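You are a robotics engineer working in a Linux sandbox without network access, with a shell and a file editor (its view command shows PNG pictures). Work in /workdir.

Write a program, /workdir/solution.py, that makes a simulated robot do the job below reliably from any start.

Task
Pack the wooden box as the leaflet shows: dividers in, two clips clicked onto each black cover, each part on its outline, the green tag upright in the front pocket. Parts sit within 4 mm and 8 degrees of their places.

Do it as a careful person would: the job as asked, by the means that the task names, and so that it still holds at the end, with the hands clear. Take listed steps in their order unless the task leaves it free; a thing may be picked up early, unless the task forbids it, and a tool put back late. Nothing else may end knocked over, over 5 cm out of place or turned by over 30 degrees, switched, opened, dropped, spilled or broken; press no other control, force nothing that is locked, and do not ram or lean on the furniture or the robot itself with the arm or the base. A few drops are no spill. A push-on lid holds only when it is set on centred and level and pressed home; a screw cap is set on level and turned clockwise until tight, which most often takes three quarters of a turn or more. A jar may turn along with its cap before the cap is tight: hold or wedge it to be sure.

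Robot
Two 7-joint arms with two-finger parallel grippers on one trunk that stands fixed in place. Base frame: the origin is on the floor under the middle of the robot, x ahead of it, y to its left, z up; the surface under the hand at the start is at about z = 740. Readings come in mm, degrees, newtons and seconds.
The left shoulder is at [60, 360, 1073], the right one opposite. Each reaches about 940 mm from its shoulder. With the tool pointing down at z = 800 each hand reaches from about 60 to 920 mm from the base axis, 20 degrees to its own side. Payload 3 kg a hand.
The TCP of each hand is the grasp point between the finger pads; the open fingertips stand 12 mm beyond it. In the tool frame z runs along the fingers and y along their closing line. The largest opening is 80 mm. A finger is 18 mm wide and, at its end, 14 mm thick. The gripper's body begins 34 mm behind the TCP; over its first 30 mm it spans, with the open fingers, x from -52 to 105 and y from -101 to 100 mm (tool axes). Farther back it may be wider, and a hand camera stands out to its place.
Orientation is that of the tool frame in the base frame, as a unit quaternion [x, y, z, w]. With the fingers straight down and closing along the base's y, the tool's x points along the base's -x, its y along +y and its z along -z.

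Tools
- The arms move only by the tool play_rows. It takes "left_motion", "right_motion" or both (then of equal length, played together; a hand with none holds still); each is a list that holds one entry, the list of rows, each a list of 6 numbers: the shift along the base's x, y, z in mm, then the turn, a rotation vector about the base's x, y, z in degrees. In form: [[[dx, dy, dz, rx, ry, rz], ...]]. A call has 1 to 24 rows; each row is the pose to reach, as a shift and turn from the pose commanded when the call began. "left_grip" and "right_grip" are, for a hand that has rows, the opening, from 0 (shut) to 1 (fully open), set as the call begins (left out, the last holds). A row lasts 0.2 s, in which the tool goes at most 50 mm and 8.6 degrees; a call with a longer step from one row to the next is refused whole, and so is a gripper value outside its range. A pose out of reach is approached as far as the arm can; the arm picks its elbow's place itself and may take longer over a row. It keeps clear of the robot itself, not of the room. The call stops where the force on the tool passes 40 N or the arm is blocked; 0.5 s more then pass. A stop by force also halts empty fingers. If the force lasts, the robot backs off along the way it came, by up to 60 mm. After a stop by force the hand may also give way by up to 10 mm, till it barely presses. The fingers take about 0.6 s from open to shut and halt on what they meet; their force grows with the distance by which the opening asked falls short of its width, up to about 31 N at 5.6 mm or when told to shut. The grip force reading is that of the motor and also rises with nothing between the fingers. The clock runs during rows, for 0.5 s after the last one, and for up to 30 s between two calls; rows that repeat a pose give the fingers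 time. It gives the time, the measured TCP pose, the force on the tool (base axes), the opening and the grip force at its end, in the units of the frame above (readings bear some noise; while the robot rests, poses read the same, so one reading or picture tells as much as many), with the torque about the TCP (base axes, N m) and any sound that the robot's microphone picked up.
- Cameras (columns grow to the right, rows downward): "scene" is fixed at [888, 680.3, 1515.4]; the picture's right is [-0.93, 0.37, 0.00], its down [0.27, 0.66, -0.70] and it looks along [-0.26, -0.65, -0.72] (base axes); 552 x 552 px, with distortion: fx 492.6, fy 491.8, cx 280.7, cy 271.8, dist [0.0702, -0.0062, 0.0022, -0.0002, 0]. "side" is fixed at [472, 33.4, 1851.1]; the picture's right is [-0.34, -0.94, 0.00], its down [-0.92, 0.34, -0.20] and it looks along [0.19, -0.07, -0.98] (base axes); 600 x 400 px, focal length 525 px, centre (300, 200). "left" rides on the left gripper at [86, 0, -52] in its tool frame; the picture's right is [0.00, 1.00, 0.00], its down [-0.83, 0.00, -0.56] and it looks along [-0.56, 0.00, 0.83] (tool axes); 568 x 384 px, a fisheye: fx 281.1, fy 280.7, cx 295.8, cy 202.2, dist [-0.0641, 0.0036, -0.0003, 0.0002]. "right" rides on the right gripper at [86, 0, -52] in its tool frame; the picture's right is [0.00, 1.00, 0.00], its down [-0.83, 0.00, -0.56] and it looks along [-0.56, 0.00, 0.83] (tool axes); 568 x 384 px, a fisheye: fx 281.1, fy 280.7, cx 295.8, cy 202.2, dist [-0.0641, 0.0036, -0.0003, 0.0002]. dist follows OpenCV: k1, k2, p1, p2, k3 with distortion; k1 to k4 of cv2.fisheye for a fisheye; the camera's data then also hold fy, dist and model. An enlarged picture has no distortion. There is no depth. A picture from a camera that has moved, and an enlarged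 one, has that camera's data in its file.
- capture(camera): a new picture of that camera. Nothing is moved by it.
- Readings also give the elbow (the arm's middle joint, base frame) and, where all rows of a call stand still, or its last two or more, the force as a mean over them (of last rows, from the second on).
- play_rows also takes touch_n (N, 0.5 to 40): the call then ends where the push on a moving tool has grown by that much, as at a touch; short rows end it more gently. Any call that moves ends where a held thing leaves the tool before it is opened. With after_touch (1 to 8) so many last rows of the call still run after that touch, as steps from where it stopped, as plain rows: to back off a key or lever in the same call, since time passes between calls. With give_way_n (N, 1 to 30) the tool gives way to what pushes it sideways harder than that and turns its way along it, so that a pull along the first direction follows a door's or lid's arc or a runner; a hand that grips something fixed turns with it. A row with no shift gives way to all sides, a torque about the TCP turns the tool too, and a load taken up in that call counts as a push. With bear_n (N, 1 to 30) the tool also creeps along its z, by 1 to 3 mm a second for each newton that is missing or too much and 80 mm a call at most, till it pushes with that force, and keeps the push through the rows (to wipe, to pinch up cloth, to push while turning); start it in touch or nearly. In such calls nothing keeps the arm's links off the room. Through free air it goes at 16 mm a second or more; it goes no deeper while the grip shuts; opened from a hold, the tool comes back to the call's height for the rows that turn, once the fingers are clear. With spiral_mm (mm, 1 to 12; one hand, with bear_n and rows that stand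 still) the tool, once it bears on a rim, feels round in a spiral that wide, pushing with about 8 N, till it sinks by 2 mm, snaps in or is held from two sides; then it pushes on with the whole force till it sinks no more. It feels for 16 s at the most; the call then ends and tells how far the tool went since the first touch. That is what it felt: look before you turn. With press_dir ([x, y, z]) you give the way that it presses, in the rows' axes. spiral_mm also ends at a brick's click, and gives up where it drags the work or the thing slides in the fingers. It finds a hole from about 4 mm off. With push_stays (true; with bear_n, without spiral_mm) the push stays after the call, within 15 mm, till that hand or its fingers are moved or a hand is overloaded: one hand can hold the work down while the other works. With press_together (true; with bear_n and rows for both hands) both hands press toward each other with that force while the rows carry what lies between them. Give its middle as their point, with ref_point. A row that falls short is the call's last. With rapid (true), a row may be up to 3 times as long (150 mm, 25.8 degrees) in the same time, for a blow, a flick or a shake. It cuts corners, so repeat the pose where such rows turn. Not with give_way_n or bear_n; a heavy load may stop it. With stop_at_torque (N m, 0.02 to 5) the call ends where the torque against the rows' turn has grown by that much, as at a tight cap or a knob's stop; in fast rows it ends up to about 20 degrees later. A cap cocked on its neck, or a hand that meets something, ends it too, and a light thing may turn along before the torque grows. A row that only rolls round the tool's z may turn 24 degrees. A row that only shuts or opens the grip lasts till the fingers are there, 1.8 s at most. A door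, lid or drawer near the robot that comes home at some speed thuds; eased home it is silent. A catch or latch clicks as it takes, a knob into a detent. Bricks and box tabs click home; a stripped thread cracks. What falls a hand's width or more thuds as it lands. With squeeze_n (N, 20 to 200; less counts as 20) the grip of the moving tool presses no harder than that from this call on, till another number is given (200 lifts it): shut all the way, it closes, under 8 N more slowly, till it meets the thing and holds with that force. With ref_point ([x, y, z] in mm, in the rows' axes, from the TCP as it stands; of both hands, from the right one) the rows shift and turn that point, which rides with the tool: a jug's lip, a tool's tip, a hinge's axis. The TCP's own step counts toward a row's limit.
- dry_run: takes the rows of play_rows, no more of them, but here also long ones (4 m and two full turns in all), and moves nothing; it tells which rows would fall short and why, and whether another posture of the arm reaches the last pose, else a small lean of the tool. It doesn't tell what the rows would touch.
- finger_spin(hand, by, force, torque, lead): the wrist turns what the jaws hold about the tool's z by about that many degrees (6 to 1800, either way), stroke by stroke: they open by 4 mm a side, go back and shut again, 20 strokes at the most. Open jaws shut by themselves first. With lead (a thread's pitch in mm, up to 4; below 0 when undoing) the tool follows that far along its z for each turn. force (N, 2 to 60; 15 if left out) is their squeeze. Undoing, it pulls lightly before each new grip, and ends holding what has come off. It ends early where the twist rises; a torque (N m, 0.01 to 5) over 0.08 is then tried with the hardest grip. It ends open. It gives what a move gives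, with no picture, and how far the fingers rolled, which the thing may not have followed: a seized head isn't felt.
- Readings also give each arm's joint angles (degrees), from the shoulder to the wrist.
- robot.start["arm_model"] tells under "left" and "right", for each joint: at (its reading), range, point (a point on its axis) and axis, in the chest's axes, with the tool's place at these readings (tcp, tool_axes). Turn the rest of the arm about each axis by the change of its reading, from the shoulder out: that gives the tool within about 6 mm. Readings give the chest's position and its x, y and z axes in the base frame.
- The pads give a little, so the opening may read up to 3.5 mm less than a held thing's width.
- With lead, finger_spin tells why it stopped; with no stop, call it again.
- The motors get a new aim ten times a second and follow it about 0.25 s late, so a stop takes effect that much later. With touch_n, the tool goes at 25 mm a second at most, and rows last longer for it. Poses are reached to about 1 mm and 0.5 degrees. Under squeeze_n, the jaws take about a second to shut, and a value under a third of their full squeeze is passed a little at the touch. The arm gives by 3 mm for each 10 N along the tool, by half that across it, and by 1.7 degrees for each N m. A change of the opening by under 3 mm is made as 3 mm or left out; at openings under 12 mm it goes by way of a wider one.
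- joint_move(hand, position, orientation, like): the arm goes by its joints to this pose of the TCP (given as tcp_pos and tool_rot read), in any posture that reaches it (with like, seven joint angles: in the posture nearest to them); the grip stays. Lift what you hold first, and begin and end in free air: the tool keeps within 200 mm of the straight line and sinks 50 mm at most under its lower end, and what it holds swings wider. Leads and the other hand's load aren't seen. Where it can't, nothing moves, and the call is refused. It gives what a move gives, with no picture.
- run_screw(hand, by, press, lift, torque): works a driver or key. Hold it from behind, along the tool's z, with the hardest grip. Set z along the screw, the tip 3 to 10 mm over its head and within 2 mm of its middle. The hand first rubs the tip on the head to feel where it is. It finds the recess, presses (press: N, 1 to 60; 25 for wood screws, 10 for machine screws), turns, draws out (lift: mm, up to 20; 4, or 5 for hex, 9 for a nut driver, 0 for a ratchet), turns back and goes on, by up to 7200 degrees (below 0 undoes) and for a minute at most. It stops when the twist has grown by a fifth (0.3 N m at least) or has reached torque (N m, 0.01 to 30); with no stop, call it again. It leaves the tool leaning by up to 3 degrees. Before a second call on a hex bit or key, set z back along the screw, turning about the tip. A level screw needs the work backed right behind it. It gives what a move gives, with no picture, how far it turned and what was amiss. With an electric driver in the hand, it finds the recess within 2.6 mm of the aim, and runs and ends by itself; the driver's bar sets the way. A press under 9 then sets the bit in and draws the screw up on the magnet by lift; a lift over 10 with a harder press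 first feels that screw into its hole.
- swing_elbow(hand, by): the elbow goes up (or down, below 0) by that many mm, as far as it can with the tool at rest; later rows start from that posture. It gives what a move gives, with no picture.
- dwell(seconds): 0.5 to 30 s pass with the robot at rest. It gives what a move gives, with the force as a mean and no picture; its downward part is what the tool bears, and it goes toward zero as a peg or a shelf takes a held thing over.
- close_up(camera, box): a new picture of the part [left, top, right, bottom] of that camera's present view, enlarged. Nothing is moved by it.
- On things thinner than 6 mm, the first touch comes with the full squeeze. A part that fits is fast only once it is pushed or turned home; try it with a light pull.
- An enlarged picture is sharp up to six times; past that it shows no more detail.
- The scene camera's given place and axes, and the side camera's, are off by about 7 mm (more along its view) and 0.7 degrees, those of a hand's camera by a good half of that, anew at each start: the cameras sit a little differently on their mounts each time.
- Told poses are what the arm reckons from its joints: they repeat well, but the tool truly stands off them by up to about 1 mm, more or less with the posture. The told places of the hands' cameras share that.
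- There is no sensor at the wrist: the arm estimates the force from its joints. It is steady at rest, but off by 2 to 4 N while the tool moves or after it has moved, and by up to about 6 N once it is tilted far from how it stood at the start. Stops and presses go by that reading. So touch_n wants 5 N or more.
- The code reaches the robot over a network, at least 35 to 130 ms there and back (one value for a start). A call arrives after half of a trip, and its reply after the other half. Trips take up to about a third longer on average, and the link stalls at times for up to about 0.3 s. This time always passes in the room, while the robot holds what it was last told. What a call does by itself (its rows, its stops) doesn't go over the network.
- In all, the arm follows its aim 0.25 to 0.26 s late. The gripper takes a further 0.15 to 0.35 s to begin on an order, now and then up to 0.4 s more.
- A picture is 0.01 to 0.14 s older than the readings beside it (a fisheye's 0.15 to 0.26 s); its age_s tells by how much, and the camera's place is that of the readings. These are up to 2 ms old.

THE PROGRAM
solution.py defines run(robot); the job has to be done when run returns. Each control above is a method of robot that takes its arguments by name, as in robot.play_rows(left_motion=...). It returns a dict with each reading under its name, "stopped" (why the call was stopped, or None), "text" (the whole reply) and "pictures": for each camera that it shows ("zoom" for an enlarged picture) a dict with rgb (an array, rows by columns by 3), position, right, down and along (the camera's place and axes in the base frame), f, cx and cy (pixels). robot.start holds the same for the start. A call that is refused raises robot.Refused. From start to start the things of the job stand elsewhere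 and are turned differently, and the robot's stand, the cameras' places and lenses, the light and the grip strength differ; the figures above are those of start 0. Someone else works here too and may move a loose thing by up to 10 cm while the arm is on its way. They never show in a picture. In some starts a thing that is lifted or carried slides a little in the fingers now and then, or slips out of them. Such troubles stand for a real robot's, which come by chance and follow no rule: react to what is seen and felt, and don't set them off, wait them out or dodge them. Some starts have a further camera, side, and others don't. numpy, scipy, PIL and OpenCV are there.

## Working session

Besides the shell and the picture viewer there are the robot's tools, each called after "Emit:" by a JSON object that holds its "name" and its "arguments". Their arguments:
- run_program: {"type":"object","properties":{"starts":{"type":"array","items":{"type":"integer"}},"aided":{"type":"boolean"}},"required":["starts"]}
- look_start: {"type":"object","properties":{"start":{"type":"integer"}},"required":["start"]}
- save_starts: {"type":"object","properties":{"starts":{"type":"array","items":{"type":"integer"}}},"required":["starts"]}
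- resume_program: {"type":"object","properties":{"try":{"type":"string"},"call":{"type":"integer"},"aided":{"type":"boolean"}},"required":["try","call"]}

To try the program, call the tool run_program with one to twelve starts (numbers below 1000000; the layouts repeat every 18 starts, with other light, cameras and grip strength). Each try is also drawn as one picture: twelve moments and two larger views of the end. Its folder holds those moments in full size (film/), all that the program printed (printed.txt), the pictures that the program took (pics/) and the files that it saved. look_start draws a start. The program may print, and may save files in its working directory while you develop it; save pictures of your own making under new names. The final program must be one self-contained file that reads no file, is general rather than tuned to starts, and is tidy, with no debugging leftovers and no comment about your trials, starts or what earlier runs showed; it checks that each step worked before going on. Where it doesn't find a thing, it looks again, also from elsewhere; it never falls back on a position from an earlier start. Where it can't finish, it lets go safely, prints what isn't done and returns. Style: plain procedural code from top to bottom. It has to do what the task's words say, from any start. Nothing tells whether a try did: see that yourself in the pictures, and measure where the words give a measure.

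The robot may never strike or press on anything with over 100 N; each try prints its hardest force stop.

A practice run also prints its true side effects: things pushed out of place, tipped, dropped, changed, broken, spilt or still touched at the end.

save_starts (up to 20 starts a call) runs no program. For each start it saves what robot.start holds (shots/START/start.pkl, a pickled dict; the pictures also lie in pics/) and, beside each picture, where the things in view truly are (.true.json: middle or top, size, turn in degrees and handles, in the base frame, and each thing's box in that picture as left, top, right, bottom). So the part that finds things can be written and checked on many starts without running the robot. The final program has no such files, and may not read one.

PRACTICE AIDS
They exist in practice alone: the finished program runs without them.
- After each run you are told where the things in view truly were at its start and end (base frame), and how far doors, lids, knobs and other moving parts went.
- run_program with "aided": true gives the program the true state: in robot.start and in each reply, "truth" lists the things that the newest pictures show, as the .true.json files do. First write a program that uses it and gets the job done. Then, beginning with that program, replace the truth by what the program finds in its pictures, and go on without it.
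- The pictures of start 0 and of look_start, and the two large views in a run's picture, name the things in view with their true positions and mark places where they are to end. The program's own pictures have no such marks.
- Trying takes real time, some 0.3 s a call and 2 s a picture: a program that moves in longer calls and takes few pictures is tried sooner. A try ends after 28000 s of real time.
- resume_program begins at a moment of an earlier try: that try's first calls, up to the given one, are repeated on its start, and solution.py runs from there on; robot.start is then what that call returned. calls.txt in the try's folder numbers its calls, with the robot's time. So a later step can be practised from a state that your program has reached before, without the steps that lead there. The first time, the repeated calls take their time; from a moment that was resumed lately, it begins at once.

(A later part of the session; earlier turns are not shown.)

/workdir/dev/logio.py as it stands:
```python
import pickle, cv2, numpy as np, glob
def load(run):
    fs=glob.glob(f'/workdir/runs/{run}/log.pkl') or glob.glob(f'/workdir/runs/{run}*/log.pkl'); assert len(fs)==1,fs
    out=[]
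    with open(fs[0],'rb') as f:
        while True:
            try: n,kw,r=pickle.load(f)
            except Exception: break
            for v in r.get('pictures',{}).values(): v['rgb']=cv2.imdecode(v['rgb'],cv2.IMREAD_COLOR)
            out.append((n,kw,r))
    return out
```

```bash
cd /workdir && cat src/50_plan.py src/70_run.py
```

```text
# ------------------------------------------------------------------ choosing how to hold a thing

def grip(tips, yaw, before, after, span, lean, cost=0, hold=0):
    """A way to hold a thing: fingertips and tool yaw in its frame, the openings used, the lean allowed."""
    return dict(tips=np.array(tips, float), yaw=yaw, before=before, after=after, span=span, lean=lean, cost=cost, hold=hold)


GRIPS = {
    "long": [grip((0, 0, 32), 0, 30, 20, 4, 16)],
    "short": [grip((-30, 0, 32), 0, 30, 20, 4, 16)],
    "tag": [grip((0, 0, 49), yaw, 76, 72, 60, 24) for yaw in (-90, 90)]
           + [grip((0, 0, 46), yaw, 26, 20, 4, 24, cost=25) for yaw in (0, 180)],
    "cover": [grip((0, 0, 7), 90, 0, 0, 11.5, 8, hold=20), grip((0, 0, 4), 90, 58, 54, 42, 38, cost=20)],
    "cup": [grip((0, 0, 19.5), 90, 60, 46.5, 42, 38)]
           + [grip((0, 45, 18), yaw, 18, 14, 3.5, 38, cost=40) for yaw in (0, 180)],
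    "bezel": [grip((0, 0, 7), 0, 22, 14, 7.5, 16), grip((0, 0, 4), 90, 60, 56, 43, 38, cost=20)],
    "clip": [grip((0, 0, 9.5), 0, 28, 17, 12, 24)],
}


def tool_on(way, pitch, roll=0):
    """The tool's pose in the frame of the thing that it holds."""
    axes = tool_at([0, 0, 0], way["yaw"], pitch, roll)[:3, :3]
    return framed(way["tips"] + [0, 0, 5 + 6 * abs(np.sin(np.radians(pitch)))] - 7 * axes[:, 2], axes)


def twins(kind, pose):
    """The poses in which a thing looks and fits the same."""
    return [pose @ pose_at([0, 0, 0], yaw) for yaw in np.arange(0, 360, dict(clip=6, tag=360).get(kind, 180))]


BODY = np.vstack([lattice((-24, -101, -35.5), (24, 101, -35.5), 6), lattice((-32, -101, -50), (32, 101, -50), 12),
                  lattice((-52, -28, -46), (-30, 28, -46), 7), lattice((70, -20, -42), (105, 20, -42), 7),
                  lattice((-55, -55, -110), (110, 55, -110), 22), lattice((-65, -65, -190), (65, 65, -190), 26)])


def finger_points(opening):
    profile = [(0, 12), (4, 12), (8, 12), (11, 12), (14.5, 12), (14.5, 3), (14.5, -6), (17.5, -10.5), (20.5, -15), (23.5, -19.5),
               (26.5, -24), (32, -29), (38, -33)]
    return np.array([(x, side * (opening / 2 + y), z) for y, z in profile for x in (-9, -4.5, 0, 4.5, 9) for side in (-1, 1)])


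def block_of(kind, pose):
    """An upright block round a thing: its frame, half sizes and top."""
    frame, points = level_frame(kind, pose), placed(pose, np.vstack(pieces_of(kind)))
    return frame, np.abs(within(frame, points)[:, :2]).max(0), points[:, 2].max()


def blocks_at(pose, parts):
    """Upright blocks for parts, each a middle, half sizes and a top in the frame `pose`."""
    return [(pose @ pose_at([*middle, 0]), np.array(half, float), pose[2, 3] + top) for middle, half, top in parts]


def box_walls():
    (inner_x, inner_y), (outer_x, outer_y) = BOX_INNER, BOX_OUTER
    parts = [(POCKET[:2], (34, 6), 33)]
    for side in (-1, 1):
        parts += [((side * (inner_x + outer_x) / 2, 0), ((outer_x - inner_x) / 2, outer_y), RIM),
                  ((0, side * (inner_y + outer_y) / 2), (outer_x, (outer_y - inner_y) / 2), RIM),
                  ((side * (outer_x + 6), 0), (7, 65), RIM - 8)]
    return blocks_at(S["box"], parts)


def obstacles(but=None):
    """Upright blocks for the box, the holders and every thing except one."""
    if S["box"] is None:
        return []
    blocks = box_walls() + blocks_at(S["box"], [((0, 0), BOX_OUTER, 0)])
    for slot, half in zip(S["rack"], (21, 30, 30)):
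        blocks += blocks_at(slot, [((0, 0), (90, half), 0)] + [((x, 0), (9, half), RACK_BAR_TOP) for x in RACK_BARS])
    for slot in S["stand"]:
        blocks += blocks_at(slot, [((0, 0), (34, 21), 0), ((0, 0), (34, 12), RACK_BAR_TOP)])
    return blocks + [block_of(thing["kind"], thing["pose"]) for thing in S["things"] if but is None or (thing is not but and thing["on"] is not but)]


def gap_to(points, blocks):
    """The least distance from points to the blocks."""
    gap = np.inf
    for pose, half, top in blocks:
        near = points[points[:, 2] < top + 30]
        if len(near):
            local = np.abs((near[:, :2] - pose[:2, 3]) @ pose[:2, :2]) - half
            gap = min(gap, np.maximum(local.max(1), near[:, 2] - top).min())
    return gap


def depth_in(kind, pose, blocks):
    """How far a thing at this pose stands clear of the table and the blocks; below 0 it would be in them."""
    points = placed(pose, np.vstack(pieces_of(kind)))
    return min(gap_to(points, blocks), points[:, 2].min() - TABLE)


def room_gap(points):
    return (points[:, 2] - TABLE - height_at(S["room"], points)).min()


def strain(hand, tool, opening, blocks, own):
    """How awkward a tool pose is; infinite if it is out of reach or the hand would touch something."""
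    reach, twist = reach_left(hand, tool), abs(angles(hand, tool)[0] - easy_yaw(hand, tool[:3, 3]))
    inward = 410 - np.linalg.norm((placed(tool, [0, 0, -207]) - S["shoulder"][hand])[:2])
    if reach < 3 or twist > 140 or inward > 90:
        return np.inf
    body, fingers = placed(tool, BODY), placed(tool, finger_points(opening))
    gap = min(gap_to(body, blocks + [own]), gap_to(fingers, blocks), room_gap(body) - 3, room_gap(fingers) + 0.5, 25)
    return np.inf if gap < 1 else 40 / gap + 80 / reach + max(0, twist - 90) / 5 + max(0, inward) / 4


def easiest(hand, kind, pose, way, pitch, opening, blocks, rolls=(0,)):
    """The least awkward tool pose that holds a thing standing at `pose` in this way: cost, thing's pose, roll."""
    own, best = block_of(kind, pose), (np.inf, None, 0)
    for roll in rolls:
        for twin in twins(kind, pose):
            if 1.5 * abs(roll) < best[0]:
                cost = 1.5 * abs(roll) + strain(hand, twin @ tool_on(way, pitch, roll), opening, blocks, own)
                best = min(best, (cost, twin, roll), key=lambda option: option[0])
    return best


def holds_at(kind, pose, blocks, picking):
    """For each hand, grip and pitch that works at a pose, the easiest tool pose there."""
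    found = {}
    for hand in SIDE:
        for k, way in enumerate(GRIPS[kind]):
            rolls = (0, -5, 5, -9, 9, -13, 13) if picking and kind in COLUMN else (0,)
            for pitch in (p for p in (0, -8, 8, -16, 16, -24, 24, -31, 31, -38, 38) if abs(p) <= way["lean"]):
                option = easiest(hand, kind, pose, way, pitch, way["before" if picking else "after"], blocks, rolls)
                if np.isfinite(option[0]):
                    found[hand, k, pitch] = option
    return found


def base_cost(kind, key):
    return GRIPS[kind][key[1]]["cost"] + abs(key[2]) * (3 if kind == "clip" else 1)


def resting_places(thing, blocks):
    """Poses at which a thing can be set down for a new grip, the nearest to it and the box first."""
    kind = thing["kind"]
    if kind in PLATES:
        spots = [slot for slot in S["rack"] if not any(covers(slot, np.array([150, 10]), other["pose"][:3, 3])
                                                       for other in S["things"] if other is not thing and other["step"] is None)]
        if kind == "tag":
            spots = [slot @ pose_at([x, 0, 0], yaw) for slot in spots for x in RACK_BARS for yaw in (0, 180)]
            spots += [slot @ pose_at([0, 0, 0], yaw) for slot in S["stand"] for yaw in (0, 180)]
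    else:
        spots = []
        for x, y in grid((400, -480), (720, 500), 40).reshape(-1, 2):
            around = lattice((x - 70, y - 70, TABLE + 5), (x + 70, y + 70, TABLE + 5), 10)
            if room_gap(around) > 0 and gap_to(around, blocks) > 0:
                spots += [pose_at([x, y, TABLE], yaw) for yaw in ([0] if kind == "clip" else range(0, 180, 30))]
    return sorted(spots, key=lambda spot: np.linalg.norm((spot - thing["pose"])[:2, 3]) + np.linalg.norm((spot - S["box"])[:2, 3]))


def first_resting_place(thing, keys, onward, blocks):
    """The nearest resting place that one of the holds `keys` gets to and one of `onward`, if any, takes it from."""
    kind = thing["kind"]

    def works(key, spot, opening):
        way = GRIPS[kind][key[1]]
        cost, twin, _ = easiest(key[0], kind, spot, way, key[2], way[opening], blocks)
        return twin if cost < 18 else None

    for spot in resting_places(thing, blocks):
        if not onward or any(works(key, spot, "before") is not None for key in onward[:3]):
            for key in keys[:3]:
                twin = works(key, spot, "after")
                if twin is not None:
                    return key, twin
    return None


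def plan(things, goal):
    """Choose a thing and how to carry it: straight to the goal, or else to a place where it can be taken anew."""
    kind, best = things[0]["kind"], None
    for thing in things:
        blocks = obstacles(but=thing)
        picks, puts = holds_at(kind, thing["pose"], blocks, True), holds_at(kind, goal, blocks, False)
        options = [(base_cost(kind, key) + picks[key][0] + puts[key][0], key, puts[key][1], True) for key in picks if key in puts]
        if picks and puts and min((option[0] for option in options), default=np.inf) > 70:
            keys, onward = (sorted(holds, key=lambda key: base_cost(kind, key) + holds[key][0]) for holds in (picks, puts))
            relay = first_resting_place(thing, keys, onward, blocks)
            if relay:
                cost = base_cost(kind, relay[0]) + picks[relay[0]][0] + base_cost(kind, onward[0]) + puts[onward[0]][0]
                options.append((cost + 40, *relay, False))
        for cost, key, end, direct in options:
            if best is None or cost < best["cost"]:
                best = dict(cost=cost, thing=thing, key=key, hand=key[0], way=GRIPS[kind][key[1]], pitch=key[2], start=picks[key][1],
                            roll=picks[key][2], end=end, direct=direct)
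    return best



# ------------------------------------------------------------------ the job

def begin(robot):
    start = robot.start
    S.clear()
    S.update(robot=robot, read=start, heard="", box=None, things=[], rack=[], stand=[], load=None,
             attempts=[0] * len(STEPS), room=np.zeros(grid(MAP_LOW, MAP_HIGH, MAP_PITCH).shape[:2]))
    S["aim"] = {hand: tool_pose(hand) for hand in SIDE}
    S["shoulder"] = {hand: np.array(start["arm_model"][hand]["point"][0]) + start["chest position"] for hand in SIDE}
    S["lens"] = {hand: start["pictures"][hand] for hand in SIDE}
    S["told mount"] = {hand: np.linalg.inv(tool_pose(hand)) @ told_camera(S["lens"][hand]) for hand in SIDE}
    S["mount"] = dict(S["told mount"])


def run(robot):
    begin(robot)
    try:
        survey()
        for _ in range(36):
            if steps_left():
                pack(steps_left()[0])
        for hand in SIDE:
            use(hand)
    except Stuck as reason:
        print("Not done:", reason)
```

```bash
cd /workdir && cat src/60_do.py
```

```text
# ------------------------------------------------------------------ getting about

def load_points(hand):
    """Points of the hand and of what it holds, in the tool's frame."""
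    points, load = [BODY, finger_points(width(hand))], load_of(hand)
    if load:
        corners = corners_of(load["thing"]["kind"])
        points.append(placed(load["pose"], lattice(corners.min(0), corners.max(0), 8)))
    return np.vstack(points)


def clear_height(hand, poses, margin=12.0):
    """By how much the poses have to be raised for the hand and its load to pass over everything."""
    points = np.vstack([placed(pose, load_points(hand)) for pose in poses])
    need = margin - room_gap(points)
    for pose, half, top in obstacles(but=S["load"] and S["load"]["thing"]):
        over = covers(pose, half + margin, points)
        need = max(need, top + margin - points[over, 2].min(initial=np.inf))
    return max(0.0, need)


def travel(hand, pose):
    """Go to a pose: up as far as needed, across and down."""
    start = S["aim"][hand]
    level = max(start[2, 3], pose[2, 3])
    ends = [raised(end, level - end[2, 3]) for end in (start, pose)]
    lift = clear_height(hand, between(hand, *ends, 12) + ends)
    ends = [in_reach(hand, raised(end, lift)) for end in ends]
    poses = []
    for a, b, step in zip([start] + ends, ends + [pose], (20, 35, 20)):
        if np.abs(change_of(a, b)).max() > 0.01:
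            poses += between(hand, a, b, step)
    return play(hand, poses + [pose])


def rest_pose(hand):
    return tool_at([470, SIDE[hand] * 440, TABLE + 300], 0, -10)


def use(hand):
    """Get the other hand out of the way."""
    other = OTHER[hand]
    if np.abs(change_of(S["aim"][other], rest_pose(other))).max() > 5:
        travel(other, rest_pose(other))


def look_past(hand, at=None, span=None):
    """A picture in which what the hand holds counts as being in the way."""
    view, load = look(hand, at, span), load_of(hand)
    if load:
        corners = placed(load["pose"], corners_of(load["thing"]["kind"]))
        view["blocks"].append((corners.min(0) - 2, corners.max(0) + 2))
    return view


def look_from(hand, pose):
    travel(hand, in_reach(hand, pose))
    return look_past(hand)


def look_round(hand, p):
    """Pictures of the table round a point."""
    yaw = bearing(hand, p)
    return [look_from(hand, tool_at(placed(pose_at([p[0], p[1], TABLE], yaw), spot), yaw, pitch))
            for spot, pitch in (((-60, 70, 250), -15), ((-60, -70, 250), -15), ((70, 0, 250), -5))]


# ------------------------------------------------------------------ surveying the table

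def sweep(shift):
    """Pictures of the whole table from both hands."""
    views = []
    for hand in SIDE:
        use(hand)
        set_grip(hand, 80)
        spots = [(560, y, 300, -20) for y in (460, 290, 120)] + [(740, y, 260, 0) for y in (120, 290, 460)]
        views += [look_from(hand, tool_at([x + shift, SIDE[hand] * (y - shift), TABLE + z], 0, pitch)) for x, y, z, pitch in spots]
    return views


def box_views(hand, turns):
    """Enlarged pictures of the box from above, with the hand turned by each of `turns`."""
    middle, views = S["box"][:3, 3], []
    for by, height in turns:
        travel(hand, in_reach(hand, tool_at(middle + [0, 0, height], bearing(hand, middle) + by, -8)))
        views.append(view_of(hand, S["robot"].close_up(camera=hand, box=[126, 10, 466, 350])["pictures"]["zoom"]))
    return views


def learn_box(views):
    """Find the box, seat both hand cameras by its outlines and read which way round it stands."""
    S["box"] = rough_box(views, (300, -650), (1000, 650))
    for hand in ("right", "left"):
        use(hand)
        close = box_views(hand, [(0, 200), (-SIDE[hand] * 90, 170), (-SIDE[hand] * 45, 140), (SIDE[hand] * 45, 170)])
        if not calibrate(close + best_views([view for view in views if view["hand"] == hand], S["box"][:3, 3], 2)):
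            S["box"] = None
            return False
        note("calibrated", hand, change_of(S["told mount"][hand], S["mount"][hand]), S["box"][:3, 3], yaw_of(S["box"]))
    S["box"] = max((S["box"], S["box"] @ pose_at([0, 0, 0], 180)), key=lambda box: label_match(box, close))
    return True


def text_side_out(pose, views):
    """The tag's pose, turned so that its lettered face is toward its -y."""
    view = max(best_views(views, placed(pose, [0, 0, 50]), 4), key=lambda view: abs(within(pose, eye(view))[1]))
    if within(pose, eye(view))[1] > 0:
        pose = pose @ pose_at([0, 0, 0], 180)
    green = colours_at([view], pose, lattice((-22, -2, 36), (22, -2, 56), 2))[2]
    return pose if np.mean(green < 0.6 * np.percentile(green, 90)) > 0.12 else pose @ pose_at([0, 0, 0], 180)


def list_things(views, low=(300, -760), high=(1000, 680)):
    """List anew the loose things between two corners, as the views show them; True if none is missing."""
    S["things"] = [thing for thing in S["things"] if thing["step"] is not None
                   or (thing["pose"][:2, 3] < np.add(low, 60)).any() or (thing["pose"][:2, 3] > np.add(high, -60)).any()]
    box, middle = (S["box"], np.array(BOX_OUTER) + 3), S["box"][:2, 3]
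    for kind, count in COUNT.items():
        for inside in (False, True):
            missing = count - sum(thing["kind"] == kind for thing in S["things"])
            if not missing or (inside and kind in PLATES):
                continue
            taken = [(thing["pose"], SIZE[thing["kind"]][:2] / 2 + (14 if thing["pose"][2, 3] == TABLE + RACK_FOOT else 3)) for thing in S["things"]]
            if inside:
                found = [pose for pose in find(kind, views, middle - 190, middle + 190, TABLE + FLOOR, taken) if covers(*box, pose[:3, 3])]
            else:
                found = find(kind, views, low, high, TABLE + (RACK_FOOT if kind in PLATES else 0), taken + [box])
            for pose in found:
                if missing and not any(covers(other, half + SIZE[kind].min() / 2, pose[:3, 3]) for other, half in taken):
                    S["things"].append(dict(kind=kind, pose=text_side_out(pose, views) if kind == "tag" else pose, step=None, on=None))
                    taken.append((pose, SIZE[kind][:2] / 2 + 3))
                    missing -= 1
    note("things", [(t["kind"], *np.rint([*t["pose"][:2, 3], yaw_of(t["pose"])]).astype(int).tolist()) for t in S["things"] if t["step"] is None])
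    return len(S["things"]) == sum(COUNT.values())


def move_box(box):
    for thing in packed(*COUNT):
        thing["pose"] = box @ np.linalg.inv(S["box"]) @ thing["pose"]
    S["box"] = box


def fit_box(views, start, mm):
    """Correct the box's pose, which is within about `mm` of `start`; False if the views don't show it there."""
    box, quality, shown = align("box", start, views, [mm, mm, 0, 0, 0, mm / 4])
    note("box", change_of(S["box"], box)[[0, 1, 5]], quality, shown, pic=(views[-1], "box", box))
    if quality > 0.5 and shown > 0.1:
        move_box(box)
    return quality > 0.5 and shown > 0.1


def follow_box(views):
    """Find the box again where it may have been moved to."""
    if fit_box(views, S["box"], 3.0):
        return True
    rough = rough_box(views, S["box"][:2, 3] - 330, S["box"][:2, 3] + 330)
    move_box(min(twins("box", rough), key=lambda box: abs(wrap(yaw_of(box) - yaw_of(S["box"])))))
    return fit_box(views, S["box"], 7.0) and fit_box(views, S["box"], 2.0)


def survey():
    """Look over the table, from other places too if need be, till the box and all things are found."""
    for shift in (0, 45, -35):
        views = sweep(shift)
        S["grey"] = {hand: table_grey([view for view in views if view["hand"] == hand]) for hand in SIDE}
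        if not (learn_box(views) if S["box"] is None else follow_box(best_views(views, S["box"][:3, 3] + [0, 0, RIM], 3))):
            continue
        S["room"] = map_room(views)
        if list_things(views):
            break
    if S["box"] is None:
        raise Stuck("the box was not found")
    if not S["rack"]:
        S["rack"] = [thing["pose"] for thing in S["things"] if thing["kind"] in DIVIDERS]
        S["stand"] = [thing["pose"] for thing in S["things"] if thing["kind"] == "tag"]


def look_again(hand, thing):
    """Look for a thing that isn't where it should be: near there first, then everywhere."""
    thing["step"], p = None, thing["pose"][:3, 3]
    set_grip(hand, 80)
    if not list_things(look_round(hand, p), p[:2] - 190, p[:2] + 190):
        survey()


# ------------------------------------------------------------------ measuring from close by

def spread_for(kind, mm):
    return [mm, mm, 0, 0, 0, 0 if kind == "clip" else 50 * mm / SIZE[kind].max()]


def measure(hand, kind, pose, mm=3.0):
    """The pose of a thing that stands about at `pose`, from where the hand is; None if it isn't there."""
    view = look_past(hand, placed(pose, [0, 0, SIZE[kind][2] / 2]), 1.5 * SIZE[kind].max() + 25)
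    found, quality, shown = align(kind, pose, [view], spread_for(kind, mm))
    good = shown > 0.3 and (quality > 0.75 or (quality > (0.45 if kind in PLATES else 0.33) and right_colour(kind, found, [view])))
    note("measure", kind, change_of(pose, found)[[0, 1, 5]], quality, shown, good, pic=(view, kind, found))
    return found if good else None


def track_box(hand):
    """Correct the box's pose by a picture from where the hand is; False if the hand had to go and look for it."""
    if fit_box([look_past(hand)], S["box"], 2.0):
        return True
    if not follow_box(look_round(hand, S["box"][:3, 3])) and not follow_box(look_round(hand, S["box"][:3, 3] + [50, 0, 0])):
        raise Stuck("the box was not found again")
    return False


def in_hand(hand, roll):
    """Look whether the held thing has tipped or slid in the fingers. A divider shows only its edge there."""
    load = S["load"]
    kind = load["thing"]["kind"]
    if kind in DIVIDERS:
        return
    view = look(hand, placed(tool_pose(hand) @ load["pose"], [0, 0, SIZE[kind][2] / 2]), 1.5 * SIZE[kind].max() + 25)
    expected, tip = view["tool"] @ load["pose"], 0.7 + abs(roll) / 2
    spreads = ([0.8, 0.7, 0.5, 0.5, 0, 0], [0.8, 0.7, 4, 0.5, 0, 0]) if kind == "clip" else ([0.1, 0.7, 0.1, tip, 0.1, 0.7], [1.5, 0.7, 5, tip, 4, 0.7])
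    still, slid = (align(kind, expected, [view], spread, view["tool"]) for spread in spreads)
    moved = np.linalg.norm(placed(slid[0], corners_of(kind)) - placed(still[0], corners_of(kind)), axis=1).max()
    pose, quality, _ = slid if slid[1] > max(0.5, still[1] + 0.1) and moved > 3.2 else still
    note("in hand", kind, change_of(load["pose"], np.linalg.inv(view["tool"]) @ pose), still[1], slid[1], moved, pic=(view, kind, pose))
    if quality > 0.4:
        load["pose"] = np.linalg.inv(view["tool"]) @ pose


def place(thing, pose):
    """Note a thing's new pose, and that of the clips on it."""
    for clip in S["things"]:
        if clip["on"] is thing:
            clip["pose"] = pose @ np.linalg.inv(thing["pose"]) @ clip["pose"]
    thing["pose"] = pose


# ------------------------------------------------------------------ taking and putting

def view_point(hand, kind, pose, on):
    """The tool pose from which a thing is measured for the grip `on`: for a plate, one that faces it."""
    if kind not in PLATES or abs(on[1, 1]) < 0.5:
        return raised(pose @ on, 60)
    above = placed(pose, [0, 0, SIZE[kind][2] + 30 + 0.38 * SIZE[kind][0]])
    middle = easy_yaw(hand, above)
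    return tool_at(above, middle + wrap(yaw_of(pose) + 90 - middle, 180))


def take(job):
    """Look at the thing, grip it and lift it; False if it wasn't there or the grip failed."""
    hand, way, thing = job["hand"], job["way"], job["thing"]
    kind, pose, on = thing["kind"], job["start"], tool_on(way, job["pitch"], job["roll"])
    use(hand)
    set_grip(hand, 80)
    for _ in range(3):
        travel(hand, in_reach(hand, view_point(hand, kind, pose, on)))
        found = measure(hand, kind, pose, 8.0 if kind in PLATES else 3.0)
        if found is None:
            return False
        moved, pose = np.linalg.norm((found - pose)[:3, 3]), found
        place(thing, pose)
        if moved < 2.5:
            break
    for slots in (S["rack"], S["stand"]):
        slots[:] = [pose if kind in PLATES and np.linalg.norm((slot - pose)[:3, 3]) < 30 else slot for slot in slots]
    set_grip(hand, way["before"])
    over = raised(pose @ on, SIZE[kind][2] - way["tips"][2] + 8)
    if kind in PLATES:
        travel(hand, raised(over, 20))
    move(hand, over, step=10, rest=1)
    short = lower(hand, pose @ on)
    if short < 2.5:
        set_grip(hand, way["hold"])
    note("take", kind, hand, short, width(hand), push(hand))
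    if short >= 2.5 or not holding(hand, way):
        set_grip(hand, way["before"])
        move(hand, in_reach(hand, raised(S["aim"][hand], 60)), step=10)
        return False
    S["load"], thing["step"] = dict(hand=hand, thing=thing, way=way, pose=np.linalg.inv(tool_on(way, job["pitch"]))), None
    move(hand, raised(S["aim"][hand], 25 if kind in PLATES else 12), step=5)
    return True


def unload():
    """Count the carried thing as lying where the hand has it."""
    load, S["load"] = S["load"], None
    place(load["thing"], tool_pose(load["hand"]) @ load["pose"])


def let_go(hand):
    """Open the grip and draw the hand straight up."""
    opening = S["load"]["way"]["after"]
    unload()
    set_grip(hand, opening)
    move(hand, raised(S["aim"][hand], 22), step=5)
    move(hand, in_reach(hand, raised(S["aim"][hand], 45)), step=15, rest=1)


def tool_for(pose):
    """The tool pose that brings the carried thing to `pose`."""
    return pose @ np.linalg.inv(S["load"]["pose"])


def next_offset(step):
    """A small shift for this attempt at a step: none at first, then to each side in turn."""
    S["attempts"][step] += 1
    return pose_at([*RETRIES[(S["attempts"][step] - 1) % len(RETRIES)], 0])


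def press_clip(hand, seated):
    """Push the held clip down into its socket, keeping it on the socket's axis, till it clicks."""
    S["heard"], idle = "", push(hand)
    for _ in range(26):
        miss, force = (seated - tool_pose(hand))[:3, 3], push(hand) - idle
        note(" press", miss, force, S["heard"])
        if "snap" in S["heard"] or force > 30 or (force > 9 and miss[2] < -3.2) or miss[2] > 5:
            break
        move(hand, shifted(S["aim"][hand], [*(0.6 * miss[:2]), -0.9]))
    note("pressed", miss, force, S["heard"])
    for _ in range(8):
        if push(hand) - idle > 3:
            move(hand, shifted(S["aim"][hand], [*(0.6 * (seated - tool_pose(hand))[:2, 3]), 1.2]))
    return "snap" in S["heard"]


def cover_under(step):
    return min(packed("cover"), key=lambda cover: np.linalg.norm((cover["pose"] - S["box"] @ seat_of(step))[:3, 3]))


def goal_of(step):
    """Where a step's thing has to go now: for a clip, the socket of the cover as that lies."""
    goal = S["box"] @ seat_of(step)
    if STEPS[step][0] != "clip":
        return goal
    sockets = [cover_under(step)["pose"] @ pose_at([0, y, SOCKET_FLOOR]) for y in SOCKETS]
    return min(sockets, key=lambda socket: np.linalg.norm((socket - goal)[:3, 3]))


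def find_socket(hand, step):
    """The middle of a socket's floor, measured past the clip in the hand; None if it isn't seen."""
    cover = cover_under(step)
    found = measure(hand, "cover", cover["pose"], 2.0)
    if found is None:
        return None
    place(cover, found)
    socket = raised(goal_of(step), -SOCKET_FLOOR)
    view = look_past(hand, placed(socket, [0, 0, SOCKET_TOP]), 45)
    found, quality, shown = align("socket", socket, [view], [0.8, 0.8, 0, 0, 0, 0])
    note("socket", change_of(socket, found)[:2], quality, shown, pic=(view, "socket", found))
    return placed(found if quality > 0.4 else socket, [0, 0, SOCKET_FLOOR])


def put_clip(job):
    """Click the held clip into its socket; False if it is still in the hand."""
    hand, step, yaw = job["hand"], job["step"], yaw_of(job["end"])
    for attempt in range(3):
        over = tool_for(pose_at(goal_of(step)[:3, 3] + [0, 0, RIM + 15], yaw))
        travel(hand, in_reach(hand, shifted(over, placed(pose_at([0, 0, 0], yaw), [45, 0, 10 * attempt]))))
        in_hand(hand, 0)
        socket = find_socket(hand, step) if track_box(hand) else None
        if socket is None:
            continue
        seated = tool_for(pose_at(socket, yaw) @ next_offset(step))
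        if move(hand, raised(seated, RIM), rest=1) and lower(hand, raised(seated, 6.5), 3.0) < 2:
            settle(hand, raised(seated, 6.0))
            if press_clip(hand, seated):
                let_go(hand)
                job["thing"].update(on=cover_under(step), pose=goal_of(step))
                return True
        move(hand, raised(seated, RIM), step=6)
    return False


def set_down(hand, end):
    """Lower the held thing till it stands at `end`; gives how far above that it stopped."""
    tool, past = tool_for(end), -0.3 if S["load"]["thing"]["kind"] in PLATES else 0.3
    short = lower(hand, raised(tool, 3)) + 3
    if short < 4.5:
        short = lower(hand, raised(tool, -past), 1.0) - past
    note("put", S["load"]["thing"]["kind"], hand, short, push(hand))
    return short


def put_in_box(job):
    """Set the held thing on its place in the box; False if it is still in the hand."""
    hand, kind = job["hand"], job["thing"]["kind"]
    seat, near = np.linalg.inv(S["box"]) @ job["end"], np.linalg.norm((job["end"] - job["start"])[:3, 3]) < 12
    above = RIM + 15 - seat[2, 3]
    for attempt in range(3):
        height = 12
        if attempt or not near:
            travel(hand, in_reach(hand, raised(tool_for(S["box"] @ seat), above)))
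            in_hand(hand, job["roll"])
            height = above - 9
            if not track_box(hand):
                continue
        end = S["box"] @ seat @ next_offset(job["step"])
        move(hand, raised(tool_for(end), height), step=10, rest=1)
        settle(hand, raised(tool_for(end), height))
        if set_down(hand, end) < (14 if kind in DIVIDERS else 2.8):
            let_go(hand)
            place(job["thing"], end)
            return True
        move(hand, in_reach(hand, raised(tool_for(end), above + 30)), step=6)
        if kind in DIVIDERS:
            break
    return False


def put_aside(job, end):
    """Set the held thing down at a resting place."""
    hand = job["hand"]
    travel(hand, in_reach(hand, raised(tool_for(end), 60 if job["thing"]["kind"] in PLATES else 35)))
    in_hand(hand, job["roll"])
    move(hand, raised(tool_for(end), 28), step=5, rest=1)
    settle(hand, raised(tool_for(end), 28))
    set_down(hand, end)
    let_go(hand)
    place(job["thing"], end)


def press_home(job):
    """Press on a divider with shut fingers; True if its top is felt where that of a seated one is."""
    hand, tips = job["hand"], job["way"]["tips"]
    top = raised(job["thing"]["pose"] @ tool_on(job["way"], job["pitch"]), SIZE["long"][2] - tips[2])
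    set_grip(hand, 0)
    travel(hand, raised(top, 30))
    felt = lower(hand, raised(top, -5), 1.5) - 5
    note("felt", felt, push(hand))
    move(hand, raised(top, 40), step=8)
    return abs(felt) < 2.5


def check(hand, thing):
    """Look whether a thing sits at its place in the box; if not, it counts as loose again."""
    kind, yaw, found = thing["kind"], angles(hand, S["aim"][hand])[0], None
    use(hand)
    set_grip(hand, 80)
    for turn, ahead, height in ((0, 35, 150), (0, 0, 130), (40, 20, 170)):
        yaw -= turn * np.sign(yaw - easy_yaw(hand, thing["pose"][:3, 3]))
        over = placed(pose_at(goal_of(thing["step"])[:3, 3] * [1, 1, 0], yaw), [ahead, 0, TABLE + height])
        travel(hand, in_reach(hand, tool_at(over, yaw)))
        found = measure(hand, kind, thing["pose"]) if track_box(hand) else None
        if found is not None:
            break
    if found is None:
        look_again(hand, thing)
        return
    off = np.linalg.inv(S["box"] @ seat_of(thing["step"])) @ found
    note("CHECK", kind, off[:2, 3], wrap(yaw_of(off), 180))
    if kind != "clip":
        place(thing, found)
    if kind in COLUMN and (np.linalg.norm(off[:2, 3]) > 2.6 or abs(wrap(yaw_of(off), 180)) > 4):
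        thing["step"] = None


def carry(job):
    """Bring the thing just taken to the end of its way, and check it there."""
    hand, thing, step = job["hand"], job["thing"], job["step"]
    kind = thing["kind"]
    if not job["direct"]:
        put_aside(job, job["end"])
    elif not (put_clip(job) if kind == "clip" else put_in_box(job)):
        rest = first_resting_place(thing, [job["key"]], None, obstacles(but=thing))
        put_aside(job, rest[1] if rest else job["start"])
    elif kind in DIVIDERS:
        thing["step"] = step if press_home(job) else None
    else:
        thing["step"] = step
        check(hand, thing)
        if kind == "clip" and thing["step"] is not None and len(packed("clip")) % 2 == 0:
            check(hand, cover_under(step))


def pack(step):
    """Try once to bring a thing one stage nearer to its place for this step."""
    kind, goal = STEPS[step][0], goal_of(step)
    loose = [thing for thing in S["things"] if thing["kind"] == kind and thing["step"] is None]
    there = [thing for thing in loose if np.linalg.norm((thing["pose"] - goal)[:3, 3]) < 45]
    job = plan(there or loose, goal) if loose else None
    if job is None:
        raise Stuck("no way was found to bring a " + kind)
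    hand, thing, job["step"] = job["hand"], job["thing"], step
    note("== job", kind, hand, job["way"]["yaw"], job["pitch"], job["roll"], job["start"][:2, 3], job["end"][:2, 3], job["direct"], job["cost"])
    try:
        if take(job):
            carry(job)
            return
    except Lost:
        unload()
        note("LOST", kind, thing["pose"][:3, 3])
        move(hand, in_reach(hand, raised(S["aim"][hand], 50)), step=10)
        if kind in DIVIDERS and np.linalg.norm((thing["pose"] - goal)[:2, 3]) < 5:
            place(thing, job["end"])
            if press_home(job):
                thing["step"] = step
                return
    look_again(hand, thing)
```

```bash
cd /workdir && ls && ls tries 2>/dev/null | awk -F_ '{print $1}' | uniq -c; cat dev/an.sh dev/nt.sh; cat dev/build.py; cat dev/d.py dev/t10.py
```

```text
dev
old
pics
runs
shots
solution.py
src
start0
#!/bin/bash
# anomalies of a batch
for d in /workdir/runs/$1*; do echo "== $(basename $d) $(grep -c '== job' $d/notes.txt) jobs; $(tail -1 $d/printed.txt | cut -c1-100)"
awk '
/LOST|False$|FALLEN|RIGHT/ {print substr($0,1,110); next}
/ things / {n++; if(n>1) print $1,"things",gsub(/\(/,"("); next}
/ put / {if ($5>2.8||$5<-1.5) print; next}
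/ take / {if ($5>=2.5) print; next}
/ felt / {if ($3>1.5||$3<-1.5) print; next}
/ pressed / {if ($0!~/snap/) print; next}
/ in hand / {s=$0; gsub(/[][]/,"",s); split(s,a," "); if (a[5]^2+a[7]^2>4 || a[11]<0.4) print; next}
/ CHECK / {s=$0; gsub(/[][]/,"",s); split(s,a," "); if (a[4]^2+a[5]^2>5) print; next}
/ box / {s=$0; gsub(/[][]/,"",s); split(s,a," "); if (a[3]^2+a[4]^2>4||a[6]<0.55) print; next}
/ stop / {if ($0!~/changed by as much|left the tool/) print substr($0,1,200)}
' $d/notes.txt | head -${2:-14}; done
#!/bin/bash
# nt.sh run lines
grep -v " press " /workdir/runs/$1/notes.txt | sed 's/stopped in row \([0-9]*\) ([a-z ]*): the force on the tool changed by as much.*tool got/touch r\1/; s/ \[[^][]*, [^][]*, [^][]*, [^][]*, [^][]*, [^][]*, [^][]*\]$//' | tail -${2:-20} | cut -c1-${3:-170}
import glob,sys,re,ast
src=''.join(open(f).read() for f in sorted(glob.glob('/workdir/src/*.py')))
if len(sys.argv)>1 and sys.argv[1]=='final':
    tree=ast.parse(src); lines=src.split('\n'); drop=set()
    for n in ast.walk(tree):
        if isinstance(n,ast.If) and not n.orelse and all(isinstance(b,ast.Expr) and isinstance(b.value,ast.Call) and getattr(b.value.func,'id','')=='note' for b in n.body): drop|=set(range(n.lineno-1,n.end_lineno))
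        if isinstance(n,ast.Expr) and isinstance(n.value,ast.Call) and getattr(n.value.func,'id','')=='note': drop|=set(range(n.lineno-1,n.end_lineno))
    src='\n'.join(l for i,l in enumerate(lines) if i not in drop)
else:
    src+=open('/workdir/dev/rec.py').read()+open('/workdir/dev/devtail.py').read()
    if sys.argv[1:2]==['exp']: src+=open(sys.argv[2]).read(); del sys.argv[1:3]
    if len(sys.argv)>2:
        d='/workdir/runs/'+sys.argv[1]; src=src.replace('_RESUME=None','_RESUME=%r'%((d+'/state%04d.pkl'%int(sys.argv[2]),d+'/lens.pkl'),))
ast.parse(src); open('/workdir/solution.py','w').write(src); print(len(src.split('\n')),'lines')
from h import *
def drops(pat='018'):
    D=[]
    for f in sorted(glob.glob(f'/workdir/runs/{pat}*/drops.pkl'),key=lambda f:int(f.split('start')[1].split('/')[0])):
        for d in pickle.load(open(f,'rb')):
            d['run']=f.split('/')[-2]; D.append(d)
    return D
def setup(d):
    S.clear(); S.update(pickle.loads(pickle.dumps(d['S']))); S['room']=d['room'].astype(float)
    for v in d['far']+d['near']: v['colour']=v['rgb'].astype(np.float32)
    return S['things'][d['index']]
from d import *
import h,d as dm
from multiprocessing import Pool
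D=drops()
def one(i):
    d=D[i]; thing=setup(d); k=d['kind']; c=np.array(d['t']['centre']); t0=time.time(); out='%d %s tilt %d z %d:'%(i,k,d['t']['tilt'],c[2]); log=[]
    h.note=lambda *a,**kw: log.append(' '.join(str(np.round(x,2)) if isinstance(x,(float,np.ndarray)) else str(x) for x in a[1:]))
    p=d['p'][:2]; p=c[:2]+np.clip(p-c[:2],-140,140)
    res={}
    for name,V,m,r in(('far',d['far'],p,170),('near',d['near'],c[:2]+4,20)):
        if len(sys.argv)>2 and name not in sys.argv[2]: continue
        F=h.find_anyhow(thing,V,m-r,m+r); res[name]=F
        E=[np.linalg.norm(middle_of(k,P)-c) for q,P in F]
        rank=[j for j,e in enumerate(E) if e<20]
        out+=' %s rank %s'%(name,rank[:1])+(' q%.2f e%.1f tilt%d'%(F[rank[0]][0],E[rank[0]],tilt_of(F[rank[0]][1])) if rank else '')
        wrong=[q for (q,P),e in zip(F,E) if e>=20 or abs(tilt_of(P)-d['t']['tilt'])>25]
        out+=' wrong %.2f |'%max(wrong,default=0)
        bad=not F or E[0]>(20 if name=='far' else 3) or (name=='near' and (abs(tilt_of(F[0][1])-d['t']['tilt'])>8 or F[0][0]<0.55))
        if bad: out+='BAD'
    if 'v' in sys.argv[-1]: out+=' true '+str(c)+'\n  '+'\n  '.join(log)
    return out+' %.0fs'%(time.time()-t0),res
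if __name__=='__main__':
    cv2.setNumThreads(1)
    I=eval(sys.argv[1]); R={}
    with Pool(2) as P:
        for i,(o,res) in zip(I,P.imap(one,I)):
            R[i]=res
            if 'BAD' in o or len(I)<25: print(o,flush=True)
    pickle.dump(R,open('/tmp/res.pkl','wb'))
```

```bash
cd /workdir && cat dev/rec.py dev/devtail.py dev/h.py dev/x2.py; ls runs | awk -F_ '{print $1}' | uniq -c | tr '\n' ' '; for f in runs/01[0-6]*/notes.txt; do grep -H -B6 LOST $f | grep -E "LOST|== job" | sed 's/runs\///; s/\/notes.txt//' | cut -c1-130; done
```

```text
import pickle as _pickle
class Rec:
    """dev only: logs every call"""
    def __init__(s,robot):
        s._r=robot; s.start=robot.start; s.Refused=robot.Refused; s._f=open('log.pkl','wb'); s.n=0
        s._put('start',{},robot.start)
    def _put(s,name,kw,r):
        r=dict(r); r['pictures']={k:{**v,'rgb':cv2.imencode('.png',v['rgb'],[cv2.IMWRITE_PNG_COMPRESSION,1])[1]} for k,v in r.get('pictures',{}).items()}
        _pickle.dump((name,kw,r),s._f); s._f.flush()
    def __getattr__(s,name):
        def f(**kw):
            try: r=getattr(s._r,name)(**kw)
            except s.Refused as e:
                s._put(name,kw,{'refused':str(e)}); raise
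            s.n+=1; s._put(name,kw,r); return r
        return f

# ---- dev only
_out=[None]; _RESUME=None
def note(*a,pic=None,quiet=False):
    def f(v):
        if isinstance(v,np.ndarray): return '['+' '.join('%.1f'%x for x in v.ravel())+']'
        if isinstance(v,(float,np.floating)): return '%.2f'%v
        return str(v)
    n=getattr(S.get('robot'),'n',0)
    line='#%d '%n+' '.join(f(v) for v in a)
    if _out[0] is None: _out[0]=open('notes.txt','w')
    _out[0].write(line+'\n'); _out[0].flush()
    if pic:
        view,kind,pose=pic; im=view['rgb'].copy(); e=edges_of(kind,pose,eye(view)); P=placed(pose,e[:,:3]); P=P[sees(view,P)]
        for u in project(view,P): cv2.circle(im,tuple(np.rint(u*16).astype(int).tolist()),14,(255,0,0),-1,cv2.LINE_AA,4)
        cv2.putText(im,line[:70],(2,26),0,0.45,(255,255,0)); cv2.imwrite('o%04d_%s.jpg'%(n,a[0].replace(' ','')),im[...,::-1])
def _snap():
    d={k:v for k,v in S.items() if k not in('robot','lens')}
    d['read']={k:v for k,v in S['read'].items() if k!='pictures'}; d['room']=d['room'].astype(np.float16)
    _pickle.dump(d,open('state%04d.pkl'%S['robot'].n,'wb'))
_pack=pack
def pack(step):
    _snap(); return _pack(step)
_align=align
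def align(kind,pose,views,spread,frame=None,mount_spread=np.zeros(6),search=True):
    r=_align(kind,pose,views,spread,frame,mount_spread,search)
    if len(views)==1 and views[0].get('n')==S['robot'].n and S.get('grey'):
        _pickle.dump(dict(n=S['robot'].n,kind=kind,pose=pose,spread=spread,frame=frame,out=r,blocks=views[0]['blocks'],tool=views[0]['tool'],hand=views[0]['hand'],
            S={k:S[k] for k in('box','mount','things','grey','load')}),_fits[0]); _fits[0].flush()
    return r
_view_of=view_of
def view_of(hand,picture): return dict(_view_of(hand,picture),n=S['robot'].n)
_run=run; _fits=[None]; _begin=begin; _survey=survey
def begin(robot):
    if not _RESUME: return _begin(robot)
    S.clear(); S.update(_pickle.load(open(_RESUME[0],'rb'))); S['room']=S['room'].astype(float); S['robot']=robot
    S['lens']=_pickle.load(open(_RESUME[1],'rb')); S['skip']=True
def survey(*a):
    if not S.pop('skip',None): return _survey(*a)
def run(robot):
    _out[0]=None; _fits[0]=open('fits.pkl','wb')
    robot=Rec(robot)
    try: _run(robot)
    finally:
        _snap(); _pickle.dump(S['lens'],open('lens.pkl','wb'))
import sys,glob,time
sys.path.insert(0,'/workdir/dev')
from logio import load
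import numpy as np
np.set_printoptions(precision=2,suppress=True,linewidth=200)
for f in sorted(glob.glob('/workdir/src/*.py')): exec(compile(open(f).read(),f,'exec'))
def init(L):
    st=L[0][2]
    S.clear()
    S.update(read=st,aim={},heard='',box=None,things=[],rack=[],stand=[],load=None,lens={h:st['pictures'][h] for h in SIDE},shoulder={h:np.array(st['arm_model'][h]['point'][0])+st['chest position'] for h in SIDE})
    S['told mount']={h:np.linalg.inv(tool_pose(h))@told_camera(st['pictures'][h]) for h in SIDE}
    S['mount']={h:m.copy() for h,m in S['told mount'].items()}
def views(run):
    L=load(run); init(L); V=[]
    for i,(n,kw,r) in enumerate(L):
        if 'left_tcp_pos' in r: S['read']=r
        if n in('capture','close_up') and kw['camera'] in SIDE:
            v=view_of(kw['camera'],r['pictures']['zoom' if n=='close_up' else kw['camera']]); v['call']=i; v['kw']=kw; v['truth']=r.get('truth'); v['width']=width(kw['camera']); V.append(v)
    return L,V
def truth(run):
    import json
    s=int(run.split('start')[1])%18; T={}
    for f in glob.glob(f'/workdir/shots/{s}/pics/*.true.json'):
        for t in json.load(open(f))['things']: T[(t['name'],tuple(t['centre']))]=t
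    return list(T.values())
def save(ims,cols,size=None,name='m'):
    ims=[np.clip(i,0,255).astype(np.uint8) for i in ims]
    ims=[np.dstack([i]*3) if i.ndim==2 else i for i in ims]
    if size: ims=[cv2.resize(i,(size,int(i.shape[0]*size/i.shape[1])),interpolation=cv2.INTER_AREA) for i in ims]
    h=max(i.shape[0] for i in ims); w=max(i.shape[1] for i in ims)
    W=np.zeros((h*((len(ims)+cols-1)//cols),w*cols,3),np.uint8)
    for k,i in enumerate(ims): W[h*(k//cols):h*(k//cols)+i.shape[0],w*(k%cols):w*(k%cols)+i.shape[1]]=i
    cv2.imwrite(f'/workdir/dev/{name}.png',W[...,::-1])
RUNS=['012_start%d'%s for s in(1,2,3,4,5,6,8,11,14,16)]

def draw(view,kind,pose,im=None,col=(255,0,0),k=1):
    if im is None: im=cv2.resize(view['rgb'],None,fx=k,fy=k,interpolation=cv2.INTER_CUBIC)
    e=edges_of(kind,pose,eye(view)); P=placed(pose,e[:,:3]); P=P[sees(view,P)]
    for u in project(view,P): cv2.circle(im,tuple(np.rint(((u+0.5)*k-0.5)*16).astype(int).tolist()),12,col,-1,cv2.LINE_AA,4)
    return im
def crop(view,im,p,span,k=1,size=300):
    u=project(view,p)*k; r=view['f']*span/2/np.linalg.norm(eye(view)-p)*k
    M=np.array([[2*r/size,0,u[0]-r],[0,2*r/size,u[1]-r]])
    return cv2.warpAffine(im,M,(size,size),flags=cv2.INTER_LINEAR|cv2.WARP_INVERSE_MAP)
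NAMES={'wooden set box':'box','long divider':'long','short divider':'short','green lot tag':'tag','black trim cover':'cover','grey pull cup':'cup','silver switch bezel':'bezel','white cover clip':'clip'}
def tpose(t):
    k=NAMES.get(t['name'])
    if k=='box': return pose_at([*t['centre'][:2],750],t['yaw'])@pose_at([0,4.5,0])
    return pose_at([*t['centre'][:2],t['foot_top_z'][0]],t['yaw'])
def six(P): return np.r_[P[:3,3],Rotation.from_matrix(P[:3,:3]).as_rotvec(degrees=True)]
def plot(curves,w=1400,h=380,step=1):
    im=np.full((h,w,3),255,np.uint8); X=np.concatenate([c[0] for c in curves]); Y=np.concatenate([c[1] for c in curves])
    fx=lambda x:(x-X.min())/(np.ptp(X))*(w-40)+20; fy=lambda y:h-25-(y-Y.min())/np.ptp(Y)*(h-35)
    for t in np.arange(np.ceil(X.min()),X.max(),step):
        cv2.line(im,(int(fx(t)),0),(int(fx(t)),h-20),(220,220,220)); cv2.putText(im,'%g'%t,(int(fx(t))-8,h-5),0,0.35,(0,0,0))
    cols=[(200,0,0),(0,150,0),(0,0,220),(200,120,0),(150,0,150),(0,150,150),(0,0,0)]
    for k,(x,y) in enumerate(curves): cv2.polylines(im,[np.c_[fx(x),fy(y)].astype(np.int32)],False,cols[k%7],1,cv2.LINE_AA)
    return im
import pickle
note=lambda *a,**k:None
def fits(run,kinds=None):
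    L=load(run); init(L); out=[]; f=open(f'/workdir/runs/{run}/fits.pkl','rb')
    while True:
        try: d=pickle.load(f)
        except EOFError: break
        if kinds and d['kind'] not in kinds: continue
        n,kw,r=L[d['n']]
        if n not in('capture','close_up'): continue
        pic=r['pictures']['zoom' if n=='close_up' else kw['camera']]
        d['view']=dict(pic,hand=d['hand'],tool=d['tool'],blocks=d['blocks'],colour=pic['rgb'].astype(np.float32)); d['run']=run; out.append(d)
    return out
def refit(d,pose=None,spread=None,search=True):
    S.update(d['S']); S['mount']=dict(S['mount'])
    return align(d['kind'],d['pose'] if pose is None else pose,[d['view']],d['spread'] if spread is None else spread,d['frame'],search=search)
def rect(d,pose,z,half=(30,56),pitch=0.2):
    S.update(d['S']); g=grid(-np.array(half),half,pitch); v=d['view']
    im=sample(v['colour'],project(v,placed(pose,np.dstack([g,np.full(g.shape[:2],z)]))))
    im=np.ascontiguousarray((255*(im/255)**0.7).astype(np.uint8))
    e=edges_of(d['kind'],pose,eye(v)); e=e[np.abs(e[:,2]-z)<1.1]
    for u in (e[:,:2]+half)/pitch: cv2.circle(im,tuple(np.rint(u*16).astype(int).tolist()),14,(255,0,0),-1,cv2.LINE_AA,4)
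    return im
def fits_t(run,kinds=None):
    """fits with the true pose of the nearest thing of that kind"""
    F=fits(run,kinds); L=load(run)
    for d in F:
        T=[t for t in (L[d['n']][2].get('truth') or []) if NAMES.get(t['name'])==d['kind']]
        if T:
            t=min(T,key=lambda t:np.linalg.norm(np.array(t['centre'][:2])-d['out'][0][:2,3])); d['t']=t; d['true']=tpose(t)
    return [d for d in F if 'true' in d]
def err(d,pose):
    """error of the thing's middle in the tool's x,y and base z; yaw"""
    k=d['kind']; mid=placed(pose,[0,0,SIZE[k][2]/2]) if k!='box' else pose[:3,3]; tm=np.array(d['t']['centre']) if k!='box' else d['true'][:3,3]
    e=mid-tm; return np.r_[e@d['tool'][:3,:2],e[2],wrap(yaw_of(pose)-d['t']['yaw'],180) if k!='clip' else 0]

NAMES={'long divider':'long','short divider':'short','green lot tag':'tag','black trim cover':'cover','grey pull cup':'cup','silver switch bezel':'bezel','white cover clip':'clip'}
def _run(robot):
    begin(robot); survey()
    rng=np.random.default_rng(int(S['box'][0,3]*1000)); drops=[]
    mode=int(rng.integers(0,1000))%2
    good=[0,1,2,3] if mode else [[],[0],[0,1]][rng.integers(3)]
    for step in range(len(STEPS)):
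        kind=STEPS[step][0]
        if step in good:
            for _ in range(3):
                if step in steps_left(): pack(step)
            continue
        if not mode and kind not in PLATES and step%2==0: continue
        goal=S['box']@seat_of(step)
        loose=[t for t in S['things'] if t['kind']==kind and t['step'] is None and not t.get('gone')]
        job=plan(loose,goal)
        if not job: continue
        hand,thing=job['hand'],job['thing']
        try:
            if not take(job): continue
            end=in_reach(hand,raised(tool_for(job['end']),RIM+15-seat_of(step)[2,3] if job['direct'] else 35))
            start=S['aim'][hand]; level=max(start[2,3],end[2,3]); ends=[raised(e,level-e[2,3]) for e in(start,end)]
            lift=clear_height(hand,between(hand,*ends,12)+ends); ends=[in_reach(hand,raised(e,lift)) for e in ends]
            move(hand,ends[0],step=20)
            rows=between(hand,*ends,35); rows+=[rows[-1]]*3
            k=int(rng.integers(0,len(rows)-3)) if rng.random()<0.7 else len(rows)-4
            if k: play(hand,rows[:k])
            play(hand,rows[k:k+5],**{hand+'_grip':(job['way']['span']+(8 if job['way']['hold']==0 else -8))/80})
        except Lost: pass
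        if S['load']: unload()
        thing['gone']=True; p=thing['pose'][:3,3].copy()
        move(hand,in_reach(hand,raised(S['aim'][hand],70)),step=10); set_grip(hand,80)
        known=[(t['kind'],t['pose']) for t in S['things'] if t is not thing]
        far=look_round(hand,p)
        T=[t for t in S['robot'].capture(camera=hand)['truth']+robot.capture(camera='scene')['truth'] if NAMES.get(t['name'])==kind]
        T=[t for t in T if all(np.linalg.norm(placed(q,[0,0,SIZE[k][2]/2])[:2]-t['centre'][:2])>6 for k,q in known if k==kind)]
        if not T: note('DROP',kind,'not seen'); continue
        t=min(T,key=lambda t:np.linalg.norm(p[:2]-t['centre'][:2])); c=np.array(t['centre']); near=[]
        for turn in(-110,0,110):
            yaw=easy_yaw(hand,c)+turn
            travel(hand,in_reach(hand,tool_at(placed(pose_at([c[0],c[1],TABLE],yaw),[35,0,120+SIZE[kind].max()/3]),yaw)))
            near.append(look(hand,c,1.3*SIZE[kind].max()+50))
        note('DROP',kind,c-p,c,'tilt',t['tilt'],t['foot_top_z'],'box',within(S['box'],c))
        strip=lambda v:{k:x for k,x in v.items() if k!='colour'}
        drops.append(dict(kind=kind,t=t,p=p,far=[strip(v) for v in far],near=[strip(v) for v in near],hand=hand,
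            S=_pickle.loads(_pickle.dumps({k:S[k] for k in('box','mount','things','grey','load','rack','stand','shoulder')})),index=[i for i,x in enumerate(S['things']) if x is thing][0],room=S['room'].astype(np.float16)))
        thing['pose']=pose_at(c-[0,0,SIZE[kind][2]/2],t['yaw'])
        _pickle.dump(drops,open('drops.pkl','wb'))
      1 002       1 003       1 004       1 005       2 006       1 007       1 008       1 009       1 010       1 011      10 012       1 013       1 014      12 015      12 016       1 017      10 018 016_start126-#125 == job short left 0 0 0 [694.2 274.6] [711.0 -59.2] True 6.85
016_start126:#135 LOST short [698.5 199.0 812.1]
016_start126-#233 == job short left 0 0 0 [704.7 236.7] [710.6 -59.4] True 6.88
016_start126:#245 LOST short [689.3 188.9 812.6]
016_start126-#400 == job clip left 0 0 0 [664.7 385.2] [686.1 86.0] True 16.86
016_start126:#409 LOST clip [665.3 386.0 806.6]
016_start128-#333 == job clip left 0 0 0 [670.9 422.0] [751.0 13.6] True 18.98
016_start128:#342 LOST clip [687.1 275.9 821.6]
016_start131-#403 == job cup right 90 0 0 [504.6 -272.9] [619.0 92.4] True 20.99
016_start131:#414 LOST cup [516.6 -230.6 811.8]
016_start132-#348 == job clip left 0 0 0 [705.0 487.1] [820.1 147.6] True 24.47
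016_start132:#357 LOST clip [706.1 487.1 797.5]
016_start132-#535 == job bezel right 0 0 0 [814.1 -403.4] [779.8 -42.0] True 25.81
016_start132:#545 LOST bezel [810.1 -343.4 813.5]
016_start132-#553 == job bezel right 0 0 0 [808.9 -369.2] [779.8 -42.0] True 23.23
016_start132:#562 LOST bezel [800.7 -270.4 813.6]
016_start133-#320 == job clip left 0 0 0 [627.1 425.9] [747.4 67.8] True 17.87
016_start133:#329 LOST clip [734.1 151.6 821.6]
```

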